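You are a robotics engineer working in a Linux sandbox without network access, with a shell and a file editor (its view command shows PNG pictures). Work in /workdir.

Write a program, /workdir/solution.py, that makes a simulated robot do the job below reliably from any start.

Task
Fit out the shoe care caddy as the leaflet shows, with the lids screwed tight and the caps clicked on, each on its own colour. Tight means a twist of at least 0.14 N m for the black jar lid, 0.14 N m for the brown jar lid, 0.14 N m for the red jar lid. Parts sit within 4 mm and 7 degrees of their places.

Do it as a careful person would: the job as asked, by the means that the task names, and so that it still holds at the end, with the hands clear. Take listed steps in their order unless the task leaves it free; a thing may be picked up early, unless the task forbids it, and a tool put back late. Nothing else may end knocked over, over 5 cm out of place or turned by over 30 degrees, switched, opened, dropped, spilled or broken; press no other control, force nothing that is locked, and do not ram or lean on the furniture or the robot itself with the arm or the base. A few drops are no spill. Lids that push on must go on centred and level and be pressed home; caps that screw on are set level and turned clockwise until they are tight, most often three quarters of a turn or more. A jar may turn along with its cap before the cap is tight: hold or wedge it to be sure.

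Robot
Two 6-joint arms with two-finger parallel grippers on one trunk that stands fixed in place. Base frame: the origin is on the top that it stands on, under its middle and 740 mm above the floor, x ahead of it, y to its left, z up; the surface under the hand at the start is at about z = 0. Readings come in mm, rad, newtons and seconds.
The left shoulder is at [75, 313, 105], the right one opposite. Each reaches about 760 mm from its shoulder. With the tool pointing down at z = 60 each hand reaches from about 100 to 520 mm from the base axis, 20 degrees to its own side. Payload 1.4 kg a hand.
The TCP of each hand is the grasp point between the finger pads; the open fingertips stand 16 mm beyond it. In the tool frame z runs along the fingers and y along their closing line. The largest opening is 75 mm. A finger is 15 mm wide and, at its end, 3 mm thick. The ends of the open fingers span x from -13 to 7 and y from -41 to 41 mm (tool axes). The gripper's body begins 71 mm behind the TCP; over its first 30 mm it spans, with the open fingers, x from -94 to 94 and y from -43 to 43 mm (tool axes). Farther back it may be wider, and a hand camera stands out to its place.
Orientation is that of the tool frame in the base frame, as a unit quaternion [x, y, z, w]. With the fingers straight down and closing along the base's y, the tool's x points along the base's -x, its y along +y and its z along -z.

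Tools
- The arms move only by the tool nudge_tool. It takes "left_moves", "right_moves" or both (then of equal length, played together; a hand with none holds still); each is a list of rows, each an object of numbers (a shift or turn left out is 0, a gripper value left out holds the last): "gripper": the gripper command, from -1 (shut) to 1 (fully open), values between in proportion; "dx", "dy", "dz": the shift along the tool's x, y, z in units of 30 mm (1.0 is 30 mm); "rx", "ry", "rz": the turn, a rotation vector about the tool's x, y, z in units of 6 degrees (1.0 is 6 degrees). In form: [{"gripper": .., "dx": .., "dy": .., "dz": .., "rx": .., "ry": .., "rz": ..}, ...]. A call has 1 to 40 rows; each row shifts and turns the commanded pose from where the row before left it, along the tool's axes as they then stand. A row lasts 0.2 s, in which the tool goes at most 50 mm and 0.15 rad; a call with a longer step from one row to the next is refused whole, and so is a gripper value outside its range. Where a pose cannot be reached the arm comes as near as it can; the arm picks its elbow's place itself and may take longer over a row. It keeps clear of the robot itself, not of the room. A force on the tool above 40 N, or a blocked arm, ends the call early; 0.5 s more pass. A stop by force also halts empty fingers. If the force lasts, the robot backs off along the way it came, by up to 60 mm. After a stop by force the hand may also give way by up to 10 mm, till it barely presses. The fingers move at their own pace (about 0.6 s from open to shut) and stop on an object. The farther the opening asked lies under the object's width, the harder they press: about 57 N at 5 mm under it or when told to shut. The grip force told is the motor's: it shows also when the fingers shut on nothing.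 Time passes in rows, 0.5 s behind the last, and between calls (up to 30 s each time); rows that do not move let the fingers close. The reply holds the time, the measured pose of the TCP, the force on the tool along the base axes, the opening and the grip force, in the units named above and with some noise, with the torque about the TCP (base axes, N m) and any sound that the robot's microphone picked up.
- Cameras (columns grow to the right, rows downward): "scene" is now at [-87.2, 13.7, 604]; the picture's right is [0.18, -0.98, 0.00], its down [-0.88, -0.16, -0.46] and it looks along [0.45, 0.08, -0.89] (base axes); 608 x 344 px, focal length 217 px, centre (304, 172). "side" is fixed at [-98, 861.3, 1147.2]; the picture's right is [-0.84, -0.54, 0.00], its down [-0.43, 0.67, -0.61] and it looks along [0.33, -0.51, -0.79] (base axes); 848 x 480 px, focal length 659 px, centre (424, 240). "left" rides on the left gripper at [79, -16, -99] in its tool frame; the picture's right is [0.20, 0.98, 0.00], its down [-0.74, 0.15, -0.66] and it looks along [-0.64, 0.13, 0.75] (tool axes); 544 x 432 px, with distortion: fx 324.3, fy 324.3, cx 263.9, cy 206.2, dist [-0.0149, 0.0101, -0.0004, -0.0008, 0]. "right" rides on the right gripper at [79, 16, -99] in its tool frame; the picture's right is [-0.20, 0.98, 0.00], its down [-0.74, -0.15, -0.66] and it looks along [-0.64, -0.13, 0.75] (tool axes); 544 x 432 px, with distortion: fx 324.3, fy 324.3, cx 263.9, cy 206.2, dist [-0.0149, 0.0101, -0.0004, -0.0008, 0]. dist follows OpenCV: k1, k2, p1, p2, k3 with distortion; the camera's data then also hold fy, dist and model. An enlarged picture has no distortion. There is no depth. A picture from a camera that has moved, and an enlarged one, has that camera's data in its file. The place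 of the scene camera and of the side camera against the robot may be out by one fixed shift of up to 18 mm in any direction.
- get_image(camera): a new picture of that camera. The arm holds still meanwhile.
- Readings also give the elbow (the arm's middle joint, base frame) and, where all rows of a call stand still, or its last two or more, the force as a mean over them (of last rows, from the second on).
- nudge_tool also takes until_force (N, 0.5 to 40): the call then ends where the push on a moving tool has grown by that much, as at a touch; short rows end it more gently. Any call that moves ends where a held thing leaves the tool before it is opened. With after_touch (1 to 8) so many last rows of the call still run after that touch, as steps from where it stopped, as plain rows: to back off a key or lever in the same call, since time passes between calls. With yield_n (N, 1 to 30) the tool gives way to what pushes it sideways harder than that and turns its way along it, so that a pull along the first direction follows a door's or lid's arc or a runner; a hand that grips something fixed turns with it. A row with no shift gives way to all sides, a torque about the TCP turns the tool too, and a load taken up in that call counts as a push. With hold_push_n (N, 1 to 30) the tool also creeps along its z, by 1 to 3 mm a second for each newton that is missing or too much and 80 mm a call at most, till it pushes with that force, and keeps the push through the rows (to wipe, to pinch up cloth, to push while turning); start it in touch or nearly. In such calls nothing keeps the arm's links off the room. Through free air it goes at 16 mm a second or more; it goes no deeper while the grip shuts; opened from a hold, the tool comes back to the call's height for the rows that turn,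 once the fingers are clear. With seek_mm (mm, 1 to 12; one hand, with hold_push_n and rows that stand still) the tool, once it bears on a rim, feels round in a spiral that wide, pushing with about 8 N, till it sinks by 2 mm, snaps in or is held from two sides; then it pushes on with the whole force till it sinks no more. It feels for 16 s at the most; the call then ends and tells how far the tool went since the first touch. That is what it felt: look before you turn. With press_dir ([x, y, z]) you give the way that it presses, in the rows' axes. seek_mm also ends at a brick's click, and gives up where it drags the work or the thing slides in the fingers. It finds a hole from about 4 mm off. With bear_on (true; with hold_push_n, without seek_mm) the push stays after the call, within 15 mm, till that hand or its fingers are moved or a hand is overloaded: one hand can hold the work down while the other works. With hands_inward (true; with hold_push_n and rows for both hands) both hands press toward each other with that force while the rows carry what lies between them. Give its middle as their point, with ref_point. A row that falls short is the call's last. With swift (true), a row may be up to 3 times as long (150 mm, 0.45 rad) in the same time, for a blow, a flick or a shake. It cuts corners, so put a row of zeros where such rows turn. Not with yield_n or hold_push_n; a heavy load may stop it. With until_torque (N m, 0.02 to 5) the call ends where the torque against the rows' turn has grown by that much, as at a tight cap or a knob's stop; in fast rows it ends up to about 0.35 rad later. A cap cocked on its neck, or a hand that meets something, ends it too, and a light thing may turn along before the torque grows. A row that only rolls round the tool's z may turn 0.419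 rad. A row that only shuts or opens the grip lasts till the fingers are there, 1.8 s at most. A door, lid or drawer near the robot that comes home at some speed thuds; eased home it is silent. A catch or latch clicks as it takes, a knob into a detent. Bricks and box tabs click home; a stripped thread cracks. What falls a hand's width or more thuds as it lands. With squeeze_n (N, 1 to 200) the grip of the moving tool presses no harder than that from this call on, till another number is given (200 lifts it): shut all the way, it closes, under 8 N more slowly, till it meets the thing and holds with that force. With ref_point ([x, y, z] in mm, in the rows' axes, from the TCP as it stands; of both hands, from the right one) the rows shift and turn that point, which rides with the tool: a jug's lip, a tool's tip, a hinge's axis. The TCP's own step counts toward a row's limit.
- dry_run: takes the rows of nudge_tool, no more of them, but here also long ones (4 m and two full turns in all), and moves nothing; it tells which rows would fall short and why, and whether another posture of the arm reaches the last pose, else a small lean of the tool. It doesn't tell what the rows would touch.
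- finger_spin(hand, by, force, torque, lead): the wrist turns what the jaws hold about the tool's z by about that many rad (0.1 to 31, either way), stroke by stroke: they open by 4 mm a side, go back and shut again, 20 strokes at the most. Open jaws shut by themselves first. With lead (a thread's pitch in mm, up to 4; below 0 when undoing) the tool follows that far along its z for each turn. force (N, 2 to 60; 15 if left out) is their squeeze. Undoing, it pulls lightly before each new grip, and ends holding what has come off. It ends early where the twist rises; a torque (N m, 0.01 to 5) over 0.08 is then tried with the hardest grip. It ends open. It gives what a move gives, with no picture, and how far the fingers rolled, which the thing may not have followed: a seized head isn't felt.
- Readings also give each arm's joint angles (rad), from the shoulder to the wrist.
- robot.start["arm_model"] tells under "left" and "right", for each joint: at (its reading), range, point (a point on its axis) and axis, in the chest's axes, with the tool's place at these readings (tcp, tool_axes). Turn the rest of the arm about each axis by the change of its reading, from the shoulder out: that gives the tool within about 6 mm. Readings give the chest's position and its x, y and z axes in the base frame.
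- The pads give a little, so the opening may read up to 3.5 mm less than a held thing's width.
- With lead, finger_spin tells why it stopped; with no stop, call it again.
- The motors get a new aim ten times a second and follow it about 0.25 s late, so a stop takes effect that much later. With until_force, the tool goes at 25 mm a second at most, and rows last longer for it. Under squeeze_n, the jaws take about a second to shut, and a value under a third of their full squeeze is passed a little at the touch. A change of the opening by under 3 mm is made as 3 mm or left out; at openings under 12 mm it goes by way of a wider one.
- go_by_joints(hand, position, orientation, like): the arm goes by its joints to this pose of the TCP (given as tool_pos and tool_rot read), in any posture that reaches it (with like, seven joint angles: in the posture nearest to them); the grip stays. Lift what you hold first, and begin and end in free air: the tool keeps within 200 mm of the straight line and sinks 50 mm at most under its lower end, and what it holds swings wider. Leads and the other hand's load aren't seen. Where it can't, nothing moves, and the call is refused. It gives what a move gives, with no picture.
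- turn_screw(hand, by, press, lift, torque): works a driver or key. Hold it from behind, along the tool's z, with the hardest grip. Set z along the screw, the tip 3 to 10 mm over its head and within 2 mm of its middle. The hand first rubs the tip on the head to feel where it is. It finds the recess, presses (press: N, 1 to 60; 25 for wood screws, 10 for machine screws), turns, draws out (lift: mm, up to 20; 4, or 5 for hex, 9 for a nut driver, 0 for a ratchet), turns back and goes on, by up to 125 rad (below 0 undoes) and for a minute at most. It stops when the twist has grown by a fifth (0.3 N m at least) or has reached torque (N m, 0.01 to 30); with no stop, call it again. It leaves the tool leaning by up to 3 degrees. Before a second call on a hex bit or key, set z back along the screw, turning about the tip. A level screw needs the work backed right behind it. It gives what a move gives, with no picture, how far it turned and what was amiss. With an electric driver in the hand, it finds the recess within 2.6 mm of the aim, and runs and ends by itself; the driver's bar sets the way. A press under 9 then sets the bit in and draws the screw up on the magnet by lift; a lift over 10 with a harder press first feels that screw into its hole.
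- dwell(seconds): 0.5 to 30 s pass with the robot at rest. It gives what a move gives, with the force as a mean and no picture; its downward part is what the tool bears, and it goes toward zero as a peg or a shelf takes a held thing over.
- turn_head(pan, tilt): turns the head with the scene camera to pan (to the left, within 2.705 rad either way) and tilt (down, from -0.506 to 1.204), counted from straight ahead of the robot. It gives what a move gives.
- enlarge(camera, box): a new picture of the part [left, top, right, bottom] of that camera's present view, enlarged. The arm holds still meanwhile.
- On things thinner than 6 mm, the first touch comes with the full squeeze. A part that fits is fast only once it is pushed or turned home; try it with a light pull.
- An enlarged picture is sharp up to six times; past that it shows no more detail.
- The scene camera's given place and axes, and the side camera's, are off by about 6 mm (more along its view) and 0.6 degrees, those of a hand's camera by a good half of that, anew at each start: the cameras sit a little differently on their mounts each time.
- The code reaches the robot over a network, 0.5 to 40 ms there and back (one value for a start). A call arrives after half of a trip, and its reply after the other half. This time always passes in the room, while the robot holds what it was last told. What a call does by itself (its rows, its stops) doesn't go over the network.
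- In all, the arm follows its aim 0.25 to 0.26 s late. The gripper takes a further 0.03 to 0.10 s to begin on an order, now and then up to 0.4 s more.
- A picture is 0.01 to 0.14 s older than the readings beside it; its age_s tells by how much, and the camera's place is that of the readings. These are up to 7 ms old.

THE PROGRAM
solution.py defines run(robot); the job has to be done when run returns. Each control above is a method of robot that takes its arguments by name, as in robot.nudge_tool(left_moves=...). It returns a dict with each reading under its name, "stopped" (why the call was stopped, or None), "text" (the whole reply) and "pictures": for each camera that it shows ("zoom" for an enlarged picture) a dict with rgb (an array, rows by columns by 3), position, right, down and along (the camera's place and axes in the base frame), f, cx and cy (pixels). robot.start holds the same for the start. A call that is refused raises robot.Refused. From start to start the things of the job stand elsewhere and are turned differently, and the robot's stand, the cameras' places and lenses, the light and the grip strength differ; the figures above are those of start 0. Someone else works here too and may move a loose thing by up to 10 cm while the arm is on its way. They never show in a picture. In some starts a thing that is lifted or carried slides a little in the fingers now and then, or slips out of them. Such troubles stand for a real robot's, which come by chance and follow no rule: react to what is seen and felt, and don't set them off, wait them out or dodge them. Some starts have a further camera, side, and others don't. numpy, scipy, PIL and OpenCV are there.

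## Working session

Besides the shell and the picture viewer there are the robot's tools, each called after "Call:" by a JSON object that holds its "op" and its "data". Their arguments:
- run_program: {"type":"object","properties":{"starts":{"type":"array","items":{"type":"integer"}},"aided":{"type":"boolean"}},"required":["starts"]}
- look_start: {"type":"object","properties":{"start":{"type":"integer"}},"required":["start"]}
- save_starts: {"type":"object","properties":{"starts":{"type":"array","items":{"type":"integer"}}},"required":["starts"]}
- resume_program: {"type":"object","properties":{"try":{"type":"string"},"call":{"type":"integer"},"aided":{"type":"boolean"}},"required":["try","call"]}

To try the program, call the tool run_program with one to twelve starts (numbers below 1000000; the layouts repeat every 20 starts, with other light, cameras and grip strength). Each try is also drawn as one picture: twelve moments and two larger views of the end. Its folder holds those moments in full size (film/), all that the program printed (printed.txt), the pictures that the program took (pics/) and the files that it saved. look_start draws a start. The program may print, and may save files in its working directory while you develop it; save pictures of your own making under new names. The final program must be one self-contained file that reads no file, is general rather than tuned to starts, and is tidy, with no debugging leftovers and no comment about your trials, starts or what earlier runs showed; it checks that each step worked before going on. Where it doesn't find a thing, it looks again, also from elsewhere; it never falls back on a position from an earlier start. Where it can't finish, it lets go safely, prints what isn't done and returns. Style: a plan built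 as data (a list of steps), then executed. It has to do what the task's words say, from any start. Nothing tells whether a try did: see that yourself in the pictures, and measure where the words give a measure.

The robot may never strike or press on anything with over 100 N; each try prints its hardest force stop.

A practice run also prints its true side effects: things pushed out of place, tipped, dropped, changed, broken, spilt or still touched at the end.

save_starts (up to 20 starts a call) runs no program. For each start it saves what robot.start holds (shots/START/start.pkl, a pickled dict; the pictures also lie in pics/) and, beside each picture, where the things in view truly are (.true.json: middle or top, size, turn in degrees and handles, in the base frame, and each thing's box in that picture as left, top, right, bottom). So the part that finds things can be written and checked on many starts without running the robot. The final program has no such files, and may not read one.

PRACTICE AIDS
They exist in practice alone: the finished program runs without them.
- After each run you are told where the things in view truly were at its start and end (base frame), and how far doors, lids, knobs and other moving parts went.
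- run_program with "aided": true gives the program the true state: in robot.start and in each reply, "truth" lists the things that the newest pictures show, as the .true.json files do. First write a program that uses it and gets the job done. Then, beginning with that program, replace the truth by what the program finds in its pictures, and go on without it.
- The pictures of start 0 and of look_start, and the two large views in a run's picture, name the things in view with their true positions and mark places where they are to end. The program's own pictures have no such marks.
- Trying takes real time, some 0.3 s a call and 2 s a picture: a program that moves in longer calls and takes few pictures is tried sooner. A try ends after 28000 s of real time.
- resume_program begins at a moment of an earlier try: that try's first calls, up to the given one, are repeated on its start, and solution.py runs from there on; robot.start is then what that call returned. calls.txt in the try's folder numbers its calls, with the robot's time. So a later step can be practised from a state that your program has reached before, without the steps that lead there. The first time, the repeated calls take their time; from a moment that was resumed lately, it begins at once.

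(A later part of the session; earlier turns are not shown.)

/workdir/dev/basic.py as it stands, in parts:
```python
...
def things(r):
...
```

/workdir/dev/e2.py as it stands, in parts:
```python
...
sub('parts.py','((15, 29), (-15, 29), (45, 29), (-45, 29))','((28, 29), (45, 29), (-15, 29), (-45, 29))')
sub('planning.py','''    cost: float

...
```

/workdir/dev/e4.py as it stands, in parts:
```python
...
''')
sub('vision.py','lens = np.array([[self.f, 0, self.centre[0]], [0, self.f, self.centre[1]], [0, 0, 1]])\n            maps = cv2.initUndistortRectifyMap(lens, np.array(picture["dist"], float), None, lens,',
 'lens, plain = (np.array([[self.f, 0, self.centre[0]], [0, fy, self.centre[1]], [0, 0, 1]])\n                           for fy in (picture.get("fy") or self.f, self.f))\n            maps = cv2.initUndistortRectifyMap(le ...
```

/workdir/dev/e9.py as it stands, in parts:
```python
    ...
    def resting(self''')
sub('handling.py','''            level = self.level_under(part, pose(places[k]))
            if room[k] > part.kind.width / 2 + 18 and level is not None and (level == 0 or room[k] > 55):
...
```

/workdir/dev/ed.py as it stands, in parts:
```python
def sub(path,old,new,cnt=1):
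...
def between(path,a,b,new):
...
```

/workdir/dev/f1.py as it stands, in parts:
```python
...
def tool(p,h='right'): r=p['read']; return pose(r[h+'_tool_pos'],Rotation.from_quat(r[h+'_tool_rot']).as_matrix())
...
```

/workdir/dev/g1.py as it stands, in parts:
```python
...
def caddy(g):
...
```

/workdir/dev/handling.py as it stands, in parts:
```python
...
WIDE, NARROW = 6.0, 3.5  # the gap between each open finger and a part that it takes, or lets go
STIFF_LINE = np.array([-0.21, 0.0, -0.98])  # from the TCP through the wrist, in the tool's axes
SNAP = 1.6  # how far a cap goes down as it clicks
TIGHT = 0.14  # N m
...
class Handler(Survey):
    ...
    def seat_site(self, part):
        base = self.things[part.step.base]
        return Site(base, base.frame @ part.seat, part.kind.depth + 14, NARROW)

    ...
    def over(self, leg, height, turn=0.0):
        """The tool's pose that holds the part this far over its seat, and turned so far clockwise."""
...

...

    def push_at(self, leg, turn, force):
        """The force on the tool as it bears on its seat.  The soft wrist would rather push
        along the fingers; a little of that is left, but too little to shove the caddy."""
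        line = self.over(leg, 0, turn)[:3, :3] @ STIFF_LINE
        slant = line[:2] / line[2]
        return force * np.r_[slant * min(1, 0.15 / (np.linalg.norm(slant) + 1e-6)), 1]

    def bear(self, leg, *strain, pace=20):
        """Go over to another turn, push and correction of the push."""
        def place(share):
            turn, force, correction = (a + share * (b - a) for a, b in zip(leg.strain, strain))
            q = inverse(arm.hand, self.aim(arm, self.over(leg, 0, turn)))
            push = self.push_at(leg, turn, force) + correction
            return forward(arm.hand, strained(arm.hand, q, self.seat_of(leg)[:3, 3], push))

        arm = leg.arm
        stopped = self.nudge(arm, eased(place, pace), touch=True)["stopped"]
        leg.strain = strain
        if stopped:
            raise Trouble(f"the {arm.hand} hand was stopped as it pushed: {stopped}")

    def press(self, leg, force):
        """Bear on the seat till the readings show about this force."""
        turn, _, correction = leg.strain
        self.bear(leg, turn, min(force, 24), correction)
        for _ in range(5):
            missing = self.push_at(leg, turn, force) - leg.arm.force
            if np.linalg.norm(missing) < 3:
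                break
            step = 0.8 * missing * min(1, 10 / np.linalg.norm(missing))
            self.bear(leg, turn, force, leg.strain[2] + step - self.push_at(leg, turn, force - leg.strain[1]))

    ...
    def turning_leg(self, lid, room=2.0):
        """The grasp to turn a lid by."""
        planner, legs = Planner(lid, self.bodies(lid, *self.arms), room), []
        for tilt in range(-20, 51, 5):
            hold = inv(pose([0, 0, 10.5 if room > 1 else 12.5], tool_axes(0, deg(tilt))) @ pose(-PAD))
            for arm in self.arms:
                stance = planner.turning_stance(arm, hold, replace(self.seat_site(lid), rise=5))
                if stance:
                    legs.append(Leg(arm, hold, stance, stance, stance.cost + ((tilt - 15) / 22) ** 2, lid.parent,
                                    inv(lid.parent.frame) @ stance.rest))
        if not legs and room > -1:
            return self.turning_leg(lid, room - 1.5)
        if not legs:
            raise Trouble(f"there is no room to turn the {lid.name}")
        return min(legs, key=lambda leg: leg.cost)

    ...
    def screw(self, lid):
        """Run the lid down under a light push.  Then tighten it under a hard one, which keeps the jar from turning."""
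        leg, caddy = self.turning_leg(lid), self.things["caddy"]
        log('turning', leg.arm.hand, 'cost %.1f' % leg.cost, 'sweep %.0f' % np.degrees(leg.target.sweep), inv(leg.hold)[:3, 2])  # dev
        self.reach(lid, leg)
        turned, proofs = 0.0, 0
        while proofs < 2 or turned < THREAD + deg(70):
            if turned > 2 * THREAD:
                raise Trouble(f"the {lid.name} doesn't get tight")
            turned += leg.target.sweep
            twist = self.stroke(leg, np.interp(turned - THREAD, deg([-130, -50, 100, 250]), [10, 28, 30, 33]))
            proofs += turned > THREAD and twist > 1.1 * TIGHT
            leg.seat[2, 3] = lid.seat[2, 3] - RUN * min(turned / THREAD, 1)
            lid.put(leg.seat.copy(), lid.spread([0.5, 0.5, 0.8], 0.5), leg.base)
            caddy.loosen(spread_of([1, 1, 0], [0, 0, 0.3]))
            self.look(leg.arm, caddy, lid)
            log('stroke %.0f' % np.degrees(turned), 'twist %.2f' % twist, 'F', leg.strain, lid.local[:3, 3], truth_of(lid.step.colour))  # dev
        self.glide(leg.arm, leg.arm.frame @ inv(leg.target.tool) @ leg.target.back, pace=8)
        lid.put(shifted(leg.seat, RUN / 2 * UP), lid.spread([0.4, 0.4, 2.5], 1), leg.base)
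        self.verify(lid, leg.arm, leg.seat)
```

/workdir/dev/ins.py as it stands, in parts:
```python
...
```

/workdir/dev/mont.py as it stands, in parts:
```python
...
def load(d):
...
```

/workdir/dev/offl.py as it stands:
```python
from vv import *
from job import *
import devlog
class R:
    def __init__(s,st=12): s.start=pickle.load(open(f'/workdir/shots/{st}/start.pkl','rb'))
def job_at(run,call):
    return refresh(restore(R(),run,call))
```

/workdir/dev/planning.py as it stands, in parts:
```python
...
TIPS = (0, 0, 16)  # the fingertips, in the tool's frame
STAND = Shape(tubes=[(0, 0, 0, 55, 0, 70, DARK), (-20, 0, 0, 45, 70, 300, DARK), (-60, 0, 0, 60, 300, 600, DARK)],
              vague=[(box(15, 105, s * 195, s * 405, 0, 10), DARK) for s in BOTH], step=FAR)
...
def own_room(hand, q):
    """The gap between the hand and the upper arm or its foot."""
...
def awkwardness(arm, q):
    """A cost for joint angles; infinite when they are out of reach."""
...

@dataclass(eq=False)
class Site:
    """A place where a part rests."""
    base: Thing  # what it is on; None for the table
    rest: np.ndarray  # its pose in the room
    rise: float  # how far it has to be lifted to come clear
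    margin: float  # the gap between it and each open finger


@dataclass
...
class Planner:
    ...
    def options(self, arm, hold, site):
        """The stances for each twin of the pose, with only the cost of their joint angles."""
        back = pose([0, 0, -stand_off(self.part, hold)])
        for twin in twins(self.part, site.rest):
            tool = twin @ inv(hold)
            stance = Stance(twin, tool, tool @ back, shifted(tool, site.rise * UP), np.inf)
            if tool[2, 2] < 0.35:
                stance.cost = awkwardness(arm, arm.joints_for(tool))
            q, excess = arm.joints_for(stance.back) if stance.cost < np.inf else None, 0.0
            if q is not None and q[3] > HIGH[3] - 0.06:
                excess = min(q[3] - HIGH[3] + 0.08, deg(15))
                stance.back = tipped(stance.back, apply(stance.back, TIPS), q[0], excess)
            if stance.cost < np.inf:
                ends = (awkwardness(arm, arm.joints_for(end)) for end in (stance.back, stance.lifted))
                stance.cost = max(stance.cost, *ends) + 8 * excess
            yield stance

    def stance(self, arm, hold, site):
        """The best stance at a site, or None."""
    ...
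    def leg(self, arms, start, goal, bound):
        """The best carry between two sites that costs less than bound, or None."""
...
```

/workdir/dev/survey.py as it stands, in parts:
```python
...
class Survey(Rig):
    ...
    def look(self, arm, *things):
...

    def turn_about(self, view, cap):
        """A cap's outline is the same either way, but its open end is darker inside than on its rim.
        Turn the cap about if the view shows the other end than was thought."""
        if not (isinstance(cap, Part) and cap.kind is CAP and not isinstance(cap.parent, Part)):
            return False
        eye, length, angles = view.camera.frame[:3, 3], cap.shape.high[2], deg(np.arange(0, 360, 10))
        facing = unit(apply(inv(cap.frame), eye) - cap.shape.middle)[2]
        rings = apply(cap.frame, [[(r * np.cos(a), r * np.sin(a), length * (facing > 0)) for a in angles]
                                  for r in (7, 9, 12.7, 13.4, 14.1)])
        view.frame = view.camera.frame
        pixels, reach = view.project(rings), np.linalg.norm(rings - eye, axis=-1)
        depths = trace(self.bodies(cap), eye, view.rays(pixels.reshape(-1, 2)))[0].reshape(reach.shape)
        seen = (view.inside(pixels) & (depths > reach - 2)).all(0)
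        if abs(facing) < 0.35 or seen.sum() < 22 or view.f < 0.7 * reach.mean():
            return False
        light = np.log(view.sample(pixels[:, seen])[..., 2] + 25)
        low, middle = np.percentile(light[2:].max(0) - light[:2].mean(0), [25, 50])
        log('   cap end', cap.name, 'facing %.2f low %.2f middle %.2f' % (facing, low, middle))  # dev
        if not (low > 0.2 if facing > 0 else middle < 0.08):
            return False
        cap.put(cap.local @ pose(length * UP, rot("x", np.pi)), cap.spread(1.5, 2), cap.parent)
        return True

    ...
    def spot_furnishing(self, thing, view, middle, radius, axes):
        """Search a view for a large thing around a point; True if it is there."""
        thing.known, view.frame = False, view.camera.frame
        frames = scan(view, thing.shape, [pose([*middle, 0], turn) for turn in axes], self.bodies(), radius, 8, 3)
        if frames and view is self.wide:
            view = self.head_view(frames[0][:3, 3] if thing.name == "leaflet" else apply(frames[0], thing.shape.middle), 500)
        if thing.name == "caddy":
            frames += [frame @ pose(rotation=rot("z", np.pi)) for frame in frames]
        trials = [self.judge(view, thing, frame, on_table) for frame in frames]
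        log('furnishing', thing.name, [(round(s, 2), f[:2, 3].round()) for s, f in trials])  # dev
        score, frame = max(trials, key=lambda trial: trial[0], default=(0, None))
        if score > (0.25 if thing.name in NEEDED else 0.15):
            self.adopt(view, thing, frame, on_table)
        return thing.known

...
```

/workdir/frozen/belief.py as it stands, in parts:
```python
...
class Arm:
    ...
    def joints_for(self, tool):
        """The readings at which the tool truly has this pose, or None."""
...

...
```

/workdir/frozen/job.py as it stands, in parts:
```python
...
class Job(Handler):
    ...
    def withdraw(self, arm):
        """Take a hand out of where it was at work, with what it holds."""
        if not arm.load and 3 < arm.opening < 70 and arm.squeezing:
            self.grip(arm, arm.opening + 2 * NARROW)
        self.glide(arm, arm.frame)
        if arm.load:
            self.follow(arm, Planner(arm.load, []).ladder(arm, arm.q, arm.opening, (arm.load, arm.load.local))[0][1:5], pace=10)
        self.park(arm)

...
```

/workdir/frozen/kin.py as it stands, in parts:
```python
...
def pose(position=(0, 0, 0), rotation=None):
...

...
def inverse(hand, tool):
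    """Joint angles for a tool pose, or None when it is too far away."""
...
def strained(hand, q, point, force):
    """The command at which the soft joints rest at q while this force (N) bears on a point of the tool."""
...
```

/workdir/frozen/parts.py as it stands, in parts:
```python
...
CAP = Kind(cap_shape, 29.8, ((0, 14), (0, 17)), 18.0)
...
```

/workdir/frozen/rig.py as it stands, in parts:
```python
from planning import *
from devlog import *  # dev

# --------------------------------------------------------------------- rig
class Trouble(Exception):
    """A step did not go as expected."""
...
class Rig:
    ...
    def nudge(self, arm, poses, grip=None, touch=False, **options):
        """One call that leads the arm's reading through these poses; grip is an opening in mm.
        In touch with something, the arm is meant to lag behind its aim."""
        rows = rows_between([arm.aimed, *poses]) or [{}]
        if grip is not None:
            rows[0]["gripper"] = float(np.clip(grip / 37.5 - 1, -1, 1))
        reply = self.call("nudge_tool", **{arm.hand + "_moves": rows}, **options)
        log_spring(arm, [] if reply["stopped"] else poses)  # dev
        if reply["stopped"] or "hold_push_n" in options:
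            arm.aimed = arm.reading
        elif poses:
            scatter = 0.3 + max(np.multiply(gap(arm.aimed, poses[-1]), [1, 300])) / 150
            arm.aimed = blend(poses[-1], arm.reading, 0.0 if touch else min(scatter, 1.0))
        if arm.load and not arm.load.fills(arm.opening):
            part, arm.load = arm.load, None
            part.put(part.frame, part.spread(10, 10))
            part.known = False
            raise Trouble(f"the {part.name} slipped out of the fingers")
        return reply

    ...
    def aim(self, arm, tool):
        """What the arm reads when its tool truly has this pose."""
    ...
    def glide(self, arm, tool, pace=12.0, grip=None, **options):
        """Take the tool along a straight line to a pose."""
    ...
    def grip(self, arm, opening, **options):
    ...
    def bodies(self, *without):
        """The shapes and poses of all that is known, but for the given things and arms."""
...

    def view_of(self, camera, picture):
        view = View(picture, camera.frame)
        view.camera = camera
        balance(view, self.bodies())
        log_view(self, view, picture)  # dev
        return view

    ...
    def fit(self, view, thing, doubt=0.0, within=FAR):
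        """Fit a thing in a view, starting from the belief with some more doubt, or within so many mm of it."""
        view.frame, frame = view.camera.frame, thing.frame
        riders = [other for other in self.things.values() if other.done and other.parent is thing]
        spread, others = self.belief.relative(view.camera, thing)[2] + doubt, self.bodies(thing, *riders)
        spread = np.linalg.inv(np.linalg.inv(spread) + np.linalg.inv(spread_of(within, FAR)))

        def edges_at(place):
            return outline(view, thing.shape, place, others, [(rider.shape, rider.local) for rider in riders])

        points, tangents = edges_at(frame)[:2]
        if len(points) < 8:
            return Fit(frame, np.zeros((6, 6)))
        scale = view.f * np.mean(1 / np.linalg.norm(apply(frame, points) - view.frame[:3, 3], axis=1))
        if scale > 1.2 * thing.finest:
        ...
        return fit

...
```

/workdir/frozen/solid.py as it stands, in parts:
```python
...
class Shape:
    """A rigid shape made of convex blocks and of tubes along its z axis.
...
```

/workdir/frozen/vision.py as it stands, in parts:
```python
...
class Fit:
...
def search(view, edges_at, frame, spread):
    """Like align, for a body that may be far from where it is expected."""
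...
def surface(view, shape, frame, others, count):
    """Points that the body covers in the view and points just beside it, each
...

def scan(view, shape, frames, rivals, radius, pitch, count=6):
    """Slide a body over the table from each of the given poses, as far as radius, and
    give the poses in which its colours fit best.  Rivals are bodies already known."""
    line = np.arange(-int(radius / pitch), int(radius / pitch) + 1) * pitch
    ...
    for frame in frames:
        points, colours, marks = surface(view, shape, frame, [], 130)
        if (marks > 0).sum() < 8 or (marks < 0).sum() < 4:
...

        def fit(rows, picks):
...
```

```bash
cd /workdir/dev && sed -i 's/low > 0.2 if facing/low > 0.15 if facing/' survey.py && W=330 ./lg 038_start16 "^stroke 280" | grep -v "^view\|fit v" | sed -n '8,52p' | sed -E 's/ w=.*ff=[0-9.]+//'
```

```text
#293 t=577.5 l n=1 g=59.0 tool=[228.5 201.09 61.59] F=[-0.1 0.1 0.1] M=[0. 0.01 0.03] 
#294 t=579.7 l n=8 tool=[226.55 198.72 62.19] F=[-0.9 0.2 -0.3] M=[-0.01 0.02 -0.09] 
stroke 320 twist -0.01 F (0.0, 0.0, 0.0) [0.3 -0.12 35.9] [225.0, 206.0, 31.0] y-91 t0 [225.0, 206.0, 51.0] y-30 t0
#296 t=583.3 l n=1 {'squeeze_n': 200} g=0.0 tool=[226.79 199.36 62.03] F=[0. 0.2 0.6] M=[0. 0. 0.01] 
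#297 t=584.2 l n=2 tool=[226.33 200.76 59.23] F=[-1.7 1.3 19.] M=[-0.29 -0.12 0.] 
#298 t=587.1 l n=12 tool=[227.54 201.86 59.68] F=[0.9 0.4 18.5] M=[-0.24 0.17 0.02] 
#299 t=588.1 l n=2 tool=[227.74 201.16 62.35] F=[-0.1 -0.4 0.2] M=[-0.01 0.02 0.] 
#300 t=589.0 l n=1 g=59.0 tool=[227.86 201.36 62.14] F=[0. 0. 0.8] M=[0. 0.02 0.04] 
#301 t=591.1 l n=8 tool=[226.75 198.85 61.3] F=[0.2 0.2 0.7] M=[-0.03 -0.04 0.01] 
stroke 360 twist 0.02 F (0.0, 0.0, 0.0) [0.05 -0.19 35.28] [224.0, 206.0, 31.0] y-91 t0 [224.0, 206.0, 51.0] y-69 t0
#303 t=594.8 l n=1 {'squeeze_n': 200} g=0.0 tool=[226.9 199. 61.35] F=[-0.5 0.3 -0.1] M=[-0.02 0.04 0.] 
#304 t=595.7 l n=2 tool=[226.34 200.79 58.72] F=[0.6 0. 20.6] M=[-0.34 0.17 -0.01] 
#305 t=596.5 l n=1 tool=[225.9 199.96 57.91] F=[-1. 2.6 24.9] M=[-0.45 0.11 -0.05] 
#306 t=597.4 l n=2 tool=[225.52 201.69 56.75] F=[-2.3 0.5 28.2] M=[-0.64 0.08 -0.04] 
#307 t=598.7 l n=12 tool=[225.71 202.15 56.81] F=[-0.3 0.2 23.2] M=[-0.53 0.16 0.01] left hand out of reach, approached as far as the arm can: row 4 (row 4: the arm would meet the robot's body; short by 0.0 mm and 0.07 rad)
#308 t=599.9 l n=3 tool=[229.1 200.61 61.44] F=[-1.3 -0.5 0.5] M=[-0.14 0.1 0.01] 
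#309 t=600.8 l n=1 g=59.0 tool=[231.94 204.76 61.78] F=[-0.2 -1.1 -0.4] M=[-0.02 0.01 0.03] 
#310 t=602.9 l n=8 tool=[231.68 197.61 63.07] F=[-5.8 -2. 5.2] M=[0.09 -0.74 -0.52] 
stroke 400 twist 0.01 F (0.0, 0.0, 0.0) [5.74 2.47 38.07] [238.0, 212.0, 33.0] y-78 t6 [237.0, 210.0, 53.0] y-60 t6
#312 t=609.2 l n=1 {'squeeze_n': 200} g=0.0 tool=[230.61 198.74 60.7] F=[-6. -2.6 5.1] M=[-0.02 -0.75 -0.33] 
#313 t=610.2 l n=2 tool=[229.66 199.95 58.2] F=[-6.1 -3.4 18.6] M=[-0.07 -0.95 -0.43] 
#314 t=611.3 l n=3 tool=[225.37 198.7 56.22] F=[-0.8 3.8 25.4] M=[-0.06 -0.86 -0.24] 
#315 t=612.2 l n=2 tool=[223.87 199.81 55.66] F=[-3.9 4.9 26.5] M=[-0.83 -1.88 -0.18] 
#316 t=613.4 l n=3 tool=[222.12 199.96 55.75] F=[1.3 3.8 30.4] M=[-0.87 -1.85 -0.05] 
#317 t=614.3 l n=2 tool=[223.25 201.54 56.31] F=[-4.8 1.9 31.8] M=[-1.18 -2.63 -0.15] 
#318 t=615.2 l n=2 tool=[220.81 200.22 56.] F=[0.1 5.2 33.2] M=[-1.17 -2.16 0.02] 
#319 t=618.0 l n=11 tool=[217.41 211.65 57.03] F=[8.3 3.5 30.] M=[-0.43 -0.57 0.06] 
#320 t=618.7 l n=7 tool=[217.3 211.66 57.03] F=[7.6 3. 31.] M=[-0.42 -0.57 0.07] left hand out of reach, approached as far as the arm can: row 1 (row 1: the arm would meet the robot's body; short by 4.0 mm and 0.017 rad)
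#321 t=619.4 l n=1 g=59.0 tool=[188.61 213.75 52.11] F=[3.7 0.3 6.2] M=[-0.2 -0.35 0.16] 
#322 t=621.5 l n=8 tool=[185.85 221.87 54.4] F=[2.2 -2.5 19.6] M=[0.4 -0.99 -1.69] 
stroke 440 twist -0.08 F (0.0, 0.0, 0.0) [0. -0. 34.38] [212.0, 226.0, 31.0] y-61 t0 [212.0, 226.0, 50.0] y-77 t0
#324 t=630.4 l n=1 {'squeeze_n': 200} g=0.0 tool=[186.88 223.25 54.44] F=[-4.1 -9.2 19.3] M=[1.94 -2.26 -0.88] 
TROUBLE black lid the fingers missed the lid
=== checkpoint 324 trouble
#325 t=631.3 l n=1 g=40.3 tool=[185.66 226.55 54.94] F=[-0.7 -2.2 20.3] M=[0.24 -1.83 -0.79] 
#326 t=634.5 l n=19 tool=[189.82 227.36 57.9] F=[1.1 0.5 11.] M=[-0.12 -0.58 -0.34] stopped in row 13 (left hand): the force on the tool passed its limit at 43 N (the readings are from after the stop); the commanded pose is now the measured one stops so far: 1, the hardest at 43 N | stopped in row 13 (left hand): t
#327 t=641.0 l n=29 tool=[16.84 701.85 245.53] F=[0.1 -2. -1.6] M=[0. -0.01 -0.01] stops so far: 1, the hardest at 43 N
#328 t=641.8 r n=1 tool=[10.35 -684.34 233.01] F=[0.9 1.5 -1.3] M=[0.02 0. 0.] stops so far: 1, the hardest at 43 N
lost caddy
furnishing caddy [(0.07, array([223., 128.])), (0.05, array([180., 112.])), (0.06, array([211., 82.])), (0.08, array([237., 127.])), (0.06, array([206., 130.])), (0.07, array([227., 101.]))]
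furnishing caddy [(0.13, array([330., 107.])), (0.1, array([345., 86.])), (0.13, array([337., 79.])), (0.13, array([343., 98.])), (0.12, array([348., 68.])), (0.09, array([326., 85.]))]
#334 t=684.6 l n=28 tool=[239.32 179.43 164.67] F=[-0.6 0.4 0.5] M=[0.01 -0.01 0.01] stops so far: 1, the hardest at 43 N
furnishing caddy [(0.08, array([355., 28.])), (0.05, array([310., 119.])), (0.06, array([406., 47.])), (0.06, array([351., 36.])), (0.06, array([317., 121.])), (0.07, array([404., 42.]))]
#336 t=710.8 l n=27 tool=[39.95 706.39 244.82] F=[-0.1 -2.2 -1.7] M=[-0.01 -0.01 -0.03] stops so far: 1, the hardest at 43 N
#337 t=715.9 r n=22 tool=[311.54 -324.81 165.04] F=[1.1 -0.5 0.7] M=[-0.01 -0.01 -0.01] stops so far: 1, the hardest at 43 N
```

```bash
cd /workdir/dev && grep -n "checkpoint\|^leg" ../runs/038_start16/log.txt | sed -n 1,24p | cut -c1-150; head -c 600 ../runs/038_start16/calls.txt; grep -h "out of reach" ../runs/03[2-8]*/log.txt | cut -c1-60,150-330 | head; python - <<'EOF'
from offl import *
f=open('/workdir/runs/038_start16/spring.pkl','rb'); R=[]
while True:
    try: R.append(pickle.load(f))
    except EOFError: break
for hand,qc,q,F,M in R[-22:-4]:
    print(hand,qc,q,F,'room %.1f %.1f'%(own_room(hand,qc),own_room(hand,q)))
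EOF
```

```text
600:=== checkpoint 38 survey
601:leg first divider left to caddy cost 6.4 hold [-17.   0.  37.] [ 0.  0. -1.]
651:=== checkpoint 62 done first divider
652:leg second divider left to caddy cost 4.8 hold [-18.36   0.    36.53] [ 0.17  0.   -0.98]
704:=== checkpoint 87 done second divider
705:leg handle panel left to caddy cost 5.3 hold [ -5.73   0.   109.93] [ 0.5   0.   -0.87]
754:=== checkpoint 111 done handle panel
755:leg black jar left to caddy cost 8.0 hold [-5.73  0.   32.93] [ 0.5   0.   -0.87]
818:=== checkpoint 138 done black jar
819:leg brown jar right to caddy cost 8.0 hold [-3.36  0.   34.53] [ 0.17  0.   -0.98]
867:=== checkpoint 161 done brown jar
868:leg red jar right to caddy cost 7.0 hold [-3.36  0.   34.53] [ 0.17  0.   -0.98]
915:=== checkpoint 183 done red jar
916:leg black lid left to black jar cost 7.3 hold [-5.73  0.   20.93] [ 0.5   0.   -0.87]
929:=== checkpoint 187 trouble
971:leg black lid left to black jar cost 8.3 hold [-6.67  0.   19.84] [ 0.64  0.   -0.77]
1173:=== checkpoint 324 trouble
1248:=== checkpoint 345 trouble
1319:=== checkpoint 364 trouble
1390:=== checkpoint 383 trouble
1461:=== checkpoint 402 trouble
1532:=== checkpoint 421 trouble
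1 6.6 s nudge_tool
2 13.0 s nudge_tool
3 14.1 s turn_head
4 14.1 s get_image
5 14.5 s enlarge
6 17.7 s enlarge
7 28.4 s get_image
8 31.6 s enlarge
9 41.9 s enlarge
10 43.9 s enlarge
11 47.3 s enlarge
12 51.4 s enlarge
13 52.3 s enlarge
14 52.4 s enlarge
15 52.4 s enlarge
16 52.5 s enlarge
17 52.5 s enlarge
18 52.6 s enlarge
19 86.1 s nudge_tool
20 86.1 s get_image
21 89.8 s nudge_tool
22 89.9 s get_image
23 94.5 s nudge_tool
24 94.5 s get_image
25 101.6 s nudge_tool
26 107.0 s nudge_tool
27 107.0 s get_image
28 111.1 s nudge_tool
29 111.1 s get_image
30 114.4 s nudge_tool
31 114.4 s get_image
#127 t=293.4 l nudge n=2 {'hold_push_n': 8, 'seek_mm': 6, 'p9.93  47.28] F=[-0.1  0.6 -0.9] M=[ 0.01  0.04 -0.03] w=48.4 ff=57.5  left hand out of reach, approached as far as the arm can: row 1, 2 (row 1: the arm would meet the robot's body;
#307 t=598.7 l nudge n=12   tool=[225.71 202.15  56.81] F=[-s far as the arm can: row 4 (row 4: the arm would meet the robot's body; short by 0.0 mm and 0.07 rad)
#320 t=618.7 l nudge n=7   tool=[217.3  211.66  57.03] F=[ 7 far as the arm can: row 1 (row 1: the arm would meet the robot's body; short by 4.0 mm and 0.017 rad)
left [-0.5  -0.34  2.36  0.94  0.06  0.17] [-0.51 -0.34  2.35  0.93  0.06  0.17] [-1.   0.  12.9] room 18.8 22.3
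left [-0.49 -0.33  2.36  0.96 -0.12 -0.53] [-0.49 -0.34  2.35  0.95 -0.12 -0.52] [ 0.3 -0.4 11.1] room 25.0 26.8
left [-0.51 -0.33  2.37  0.94  0.06  0.17] [-0.51 -0.33  2.35  0.93  0.05  0.16] [-1.7  1.3 19. ] room 16.8 21.8
left [-0.49 -0.32  2.36  0.97 -0.12 -0.52] [-0.49 -0.33  2.35  0.95 -0.12 -0.52] [ 0.9  0.4 18.5] room 22.9 26.9
left [-0.51 -0.33  2.38  0.94  0.07  0.16] [-0.51 -0.33  2.36  0.92  0.06  0.16] [ 0.6  0.  20.6] room 14.8 21.4
left [-0.5  -0.32  2.38  0.92  0.08  0.16] [-0.51 -0.33  2.36  0.92  0.06  0.16] [-1.   2.6 24.9] room 15.6 21.3
left [-0.5  -0.32  2.39  0.94  0.11  0.16] [-0.51 -0.33  2.36  0.92  0.06  0.17] [-2.3  0.5 28.2] room 11.5 20.6
left [-0.49 -0.31  2.38  0.96 -0.07 -0.54] [-0.51 -0.33  2.36  0.92  0.03  0.04] [-0.3  0.2 23.2] room 22.9 13.0
left [-0.5  -0.34  2.36  0.92  0.05  0.17] [-0.52 -0.32  2.33  0.96  0.19  0.67] [-5.8 -2.   5.2] room 21.7 70.4
left [-0.49 -0.32  2.37  0.94  0.07  0.15] [-0.5  -0.32  2.34  0.97  0.18  0.66] [-6.1 -3.4 18.6] room 16.1 68.6
left [-0.5  -0.31  2.37  0.99 -0.01  0.16] [-0.51 -0.32  2.35  0.97  0.17  0.68] [-0.8  3.8 25.4] room 12.7 69.2
left [-0.49 -0.31  2.38  1.02  0.04  0.15] [-0.52 -0.31  2.34  0.98  0.18  0.69] [-3.9  4.9 26.5] room 7.2 69.7
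left [-0.49 -0.31  2.38  1.1   0.09  0.13] [-0.53 -0.31  2.34  0.99  0.2   0.72] [ 1.3  3.8 30.4] room -2.7 70.4
left [-0.49 -0.31  2.38  1.09  0.15  0.12] [-0.53 -0.3   2.33  1.    0.21  0.73] [-4.8  1.9 31.8] room -4.2 71.0
left [-0.49 -0.31  2.38  1.16  0.14  0.11] [-0.54 -0.3   2.33  1.01  0.22  0.75] [ 0.1  5.2 33.2] room -9.0 69.7
left [-0.48 -0.3   2.38  1.18 -0.05 -0.54] [-0.53 -0.33  2.36  0.97  0.1   0.09] [ 8.3  3.5 30. ] room 9.5 11.2
left [-0.48 -0.33  2.34  0.95 -0.13 -0.54] [-0.53 -0.33  2.36  0.97  0.1   0.1 ] [ 7.6  3.  31. ] room 29.8 11.2
left [-0.49 -0.34  2.35  0.92  0.05  0.15] [-0.55 -0.29  2.36  1.14  0.19  0.64] [ 2.2 -2.5 19.6] room 21.9 39.2
```

```bash
cd /workdir/dev && python - <<'EOF'
from ed import *
sub('planning.py','''STAND = Shape(''','''STIFF_LINE = np.array([-0.21, 0.0, -0.98])  # from the TCP through the wrist, in the tool's axes
STAND = Shape(''')
sub('handling.py','''STIFF_LINE = np.array([-0.21, 0.0, -0.98])  # from the TCP through the wrist, in the tool's axes
''','')
sub('planning.py','''@dataclass(eq=False)
class Site:''','''def bearing(tool, force):
    """The force on the tool as it bears down.  The soft wrist would rather push along
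    the fingers; a little of that is left, but too little to shove the caddy."""
    line = tool[:3, :3] @ STIFF_LINE
    slant = line[:2] / line[2]
    return force * np.r_[slant * min(1, 0.15 / (np.linalg.norm(slant) + 1e-6)), 1]


@dataclass(eq=False)
class Site:''')
sub('planning.py','''    margin: float  # the gap between it and each open finger
''','''    margin: float  # the gap between it and each open finger
    push: float = 0.0  # how hard the hand may have to bear on it
''')
sub('planning.py','''            if stance.cost < np.inf:
                ends = (awkwardness(arm, arm.joints_for(end)) for end in (stance.back, stance.lifted))
                stance.cost = max(stance.cost, *ends) + 8 * excess''','''            if stance.cost < np.inf:
                ends = [arm.joints_for(stance.back), arm.joints_for(stance.lifted)]
                if site.push:
                    ends.append(strained(arm.hand, arm.joints_for(tool), twin[:3, 3], bearing(tool, site.push)))
                stance.cost = max(stance.cost, *(awkwardness(arm, end) for end in ends)) + 8 * excess''')
sub('handling.py','''        return Site(base, base.frame @ part.seat, part.kind.depth + 14, NARROW)''','''        return Site(base, base.frame @ part.seat, part.kind.depth + 14, NARROW, 30 if part.kind is CAP else 15)''')
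sub('handling.py','replace(self.seat_site(lid), rise=5)','replace(self.seat_site(lid), rise=5, push=45)')
between('handling.py','    def push_at(self','    def bear(self','')
sub('handling.py','''            q = inverse(arm.hand, self.aim(arm, self.over(leg, 0, turn)))
            push = self.push_at(leg, turn, force) + correction
''','''            tool = self.over(leg, 0, turn)
            q, push = inverse(arm.hand, self.aim(arm, tool)), bearing(tool, force) + correction
''')
sub('handling.py','''        turn, _, correction = leg.strain
        self.bear(leg, turn, min(force, 24), correction)
        for _ in range(5):
            missing = self.push_at(leg, turn, force) - leg.arm.force
''','''        turn, _, correction = leg.strain
        way = bearing(self.over(leg, 0, turn), 1.0)
        self.bear(leg, turn, min(force, 24), correction)
        for _ in range(5):
            missing = force * way - leg.arm.force
''')
sub('handling.py','leg.strain[2] + step - self.push_at(leg, turn, force - leg.strain[1]))','leg.strain[2] + step - (force - leg.strain[1]) * way)')
sub('handling.py','''            self.look(leg.arm, caddy, lid)
''','''            fit = self.look(leg.arm, caddy, lid)[0]
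            if fit.count > 100 and not fit.good:
                raise Trouble("the caddy has moved")
''')
sub('rig.py','''        if reply["stopped"] or "hold_push_n" in options:
            arm.aimed = arm.reading
''','''        short = re.search(r"out of reach, [^:]*: row (?:\\d+, )*(\\d+)", reply["text"])
        if reply["stopped"] or "hold_push_n" in options:
            arm.aimed = arm.reading
        elif short and poses:
            arm.aimed = poses[int(short[1]) - 1]
            raise Trouble(f"the {arm.hand} arm fell short of its aim")
''')
sub('rig.py','from planning import *\n','from planning import *\nimport re\n')
sub('rig.py','''    def view_of(self''','''    def riders(self, thing):
        """The parts that have been fitted to a thing."""
        return [other for other in self.things.values() if other.done and other.parent is thing]

    def view_of(self''')
sub('rig.py','''        view.frame, frame = view.camera.frame, thing.frame
        riders = [other for other in self.things.values() if other.done and other.parent is thing]
''','''        view.frame, frame, riders = view.camera.frame, thing.frame, self.riders(thing)
''')
sub('vision.py','''def scan(view, shape, frames, rivals, radius, pitch, count=6):
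    """Slide a body over the table from each of the given poses, as far as radius, and
    give the poses in which its colours fit best.  Rivals are bodies already known."""''','''def scan(view, shape, frames, rivals, radius, pitch, count, riders=()):
    """Slide a body over the table from each of the given poses, as far as radius, and
    give the poses in which its colours fit best.  Rivals are bodies already known."""''')
sub('vision.py','surface(view, shape, frame, [], 130)','surface(view, shape, frame, [(rider, frame @ local) for rider, local in riders], 130)')
sub('survey.py','''        frames = scan(view, thing.shape, [pose([*middle, 0], turn) for turn in axes], self.bodies(), radius, 8, 3)
''','''        frames = scan(view, thing.shape, [pose([*middle, 0], turn) for turn in axes], self.bodies(), radius, 8, 3,
                      [(rider.shape, rider.local) for rider in self.riders(thing)])
''')
sub('job.py','''        if not arm.load and 3 < arm.opening < 70 and arm.squeezing:
            self.grip(arm, arm.opening + 2 * NARROW)
        self.glide(arm, arm.frame)
''','''        self.glide(arm, arm.frame)
        if not arm.load and 3 < arm.opening < 70 and arm.squeezing:
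            self.grip(arm, arm.opening + 2 * NARROW)
''')
EOF
cat head.txt; grep -n "^view\|^lost\|^furn" ../runs/038_start16/log.txt | sed -n '/^117/,/^121/p' | head -14 | cut -c1-140
python ins.py 038 "dauber|horn" | cut -c1-200 | head -70
```

```text
"""Fits out the shoe care caddy.

Every thing has a solid model whose edges are fitted to the pictures.  One filter
corrects the things' poses, the cameras' places and the arms' readings together.
PLAN lists the leaflet's steps; Job works through them and checks each one.
"""
from copy import copy
from dataclasses import dataclass, replace
from functools import lru_cache
from itertools import product

import cv2
import numpy as np
from scipy.linalg import block_diag
from scipy.ndimage import distance_transform_edt
from scipy.spatial import ConvexHull
from scipy.spatial.transform import Rotation
1178:view 117 #329 cam=[-80.09  -4.39 622.37] f=229 cpu=229 wall=1477
1179:view 118 #330 cam=[-80.09  -4.39 622.37] f=600 cpu=229 wall=1477
1182:lost caddy
1183:view 119 #331 cam=[-80.09  -4.39 622.37] f=500 cpu=234 wall=1488
1190:furnishing caddy [(0.07, array([223., 128.])), (0.05, array([180., 112.])), (0.06, array([211.,  82.])), (0.08, array([237., 127.])), (
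1191:view 120 #332 cam=[-80.09  -4.39 622.37] f=229 cpu=248 wall=1518
1192:view 121 #333 cam=[-80.09  -4.39 622.37] f=500 cpu=253 wall=1528
1199:furnishing caddy [(0.13, array([330., 107.])), (0.1, array([345.,  86.])), (0.13, array([337.,  79.])), (0.13, array([343.,  98.])), (0
1201:view 122 #335 cam=[206.24 272.03 244.9 ] f=324 cpu=266 wall=1560
1208:furnishing caddy [(0.08, array([355.,  28.])), (0.05, array([310., 119.])), (0.06, array([406.,  47.])), (0.06, array([351.,  36.])), (
1211:view 123 #338 cam=[ 230.28 -371.26  245.59] f=324 cpu=286 wall=1611
start13 black dauber left || sd 0.8,0.3 | 27 x0.8 y-0.1 F16 M0.21 | 22 x-1.2 y1.8 F29 M0.41 SEEK | 2 x0.6 y1.2 F0 M0.04 | -1 x0.8 y1.4 F6 M0.06 | -0 x1.1 y1.7 F-2 M0.05
start13 brown dauber left || sd 0.3,0.3 | 23 x0.1 y0.8 F-0 M0.03 | 14 x-0.2 y0.7 F-1 M0.04 | 6 x0.2 y0.5 F-0 M0.01 | -1 x-0.4 y0.2 F7 M0.08 | -0 x-0.1 y0.4 F1 M0.04
start13 red dauber left || sd 0.6,0.3 | 23 x-1.1 y0.3 F0 M0.01 | 14 x-0.7 y0.2 F0 M0.01 | 6 x-0.7 y-0.1 F1 M0.01 | -2 x-1.0 y-0.3 F3 M0.07 | -0 x-1.3 y-0.1 F-2 M0.06
start13 shoe horn left || sd 1.1,0.3 | 22 x-0.7 y-0.2 F0 M0.02 | 14 x-0.3 y-0.1 F1 M0.01 | 5 x-0.9 y-0.3 F0 M0.01 | 0 x-0.7 y-0.2 F10 M0.16 | 1 x-0.3 y0.1 F-0 M0.06
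start15 black dauber left || sd 1.4,1.1 | 27 x2.0 y-1.5 F10 M0.13 | 26 x2.5 y-1.8 F21 M0.34 SEEK || sd 1.2,0.9 | 20 x8.0 y-4.1 F0 M0.05 | 15 x9.0 y-3.5 F8 M0.17 | 13 x9.3 y-4.0 F20 M0.39 SEEK || sd 0.
start15 black dauber right
start15 black dauber right
start19 black dauber left || sd 2.4,1.6 | 21 x-0.8 y0.2 F1 M0.02 | 14 x-0.8 y0.4 F0 M0.04 | 5 x-0.8 y0.0 F-0 M0.05 | 0 x-0.6 y1.0 F7 M0.07 | 1 x-0.7 y0.8 F-2 M0.02
start19 brown dauber left || sd 0.2,0.2 | 23 x-0.4 y1.0 F-0 M0.01 | 15 x-0.5 y0.8 F-0 M0.04 | 6 x-0.7 y0.8 F1 M0.04 | 0 x-0.7 y0.7 F8 M0.05 | 1 x-0.7 y0.6 F-0 M0.01
start19 red dauber left || sd 0.5,0.2 | 23 x0.1 y0.7 F0 M0.01 | 15 x-0.6 y0.3 F1 M0.01 | 6 x-1.4 y0.4 F1 M0.01 | -0 x-0.4 y0.6 F4 M0.03 | 1 x-0.6 y0.5 F-1 M0.03
start19 shoe horn left || sd 0.6,0.2 | 22 x0.1 y0.8 F0 M0.04 | 14 x0.0 y0.6 F1 M0.01 | 6 x-0.2 y0.7 F-0 M0.03 | 1 x0.1 y1.5 F6 M0.02 | 1 x-0.3 y1.3 F-1 M0.02
start3 black dauber left || sd 0.7,0.4 | 22 x-0.8 y1.0 F1 M0.05 | 13 x-0.8 y1.1 F0 M0.03 | 6 x-1.2 y1.1 F0 M0.01 | -1 x-1.5 y0.8 F4 M0.01 | -1 x-1.3 y0.9 F-1 M0.02
start3 brown dauber left || sd 0.3,0.2 | 22 x-0.1 y0.1 F1 M0.01 | 14 x-0.3 y0.4 F-1 M0.03 | 4 x0.3 y0.7 F0 M0.06 | -1 x-0.2 y0.2 F10 M0.12 | -0 x-0.5 y0.2 F4 M0.08
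start3 red dauber left || sd 0.4,0.2 | 22 x-0.7 y-0.3 F0 M0.01 | 14 x0.2 y0.5 F1 M0.05 | 6 x-0.5 y-0.0 F1 M0.03 | -1 x-0.1 y0.0 F13 M0.12 | 0 x-0.1 y0.5 F-0 M0.02
start3 shoe horn left || sd 0.5,0.2 | 21 x-0.0 y0.8 F1 M0.01 | 14 x0.1 y0.7 F0 M0.04 | 6 x0.4 y1.1 F1 M0.03 | 1 x1.0 y1.8 F9 M0.03 | 1 x0.6 y2.0 F-1 M0.01
```

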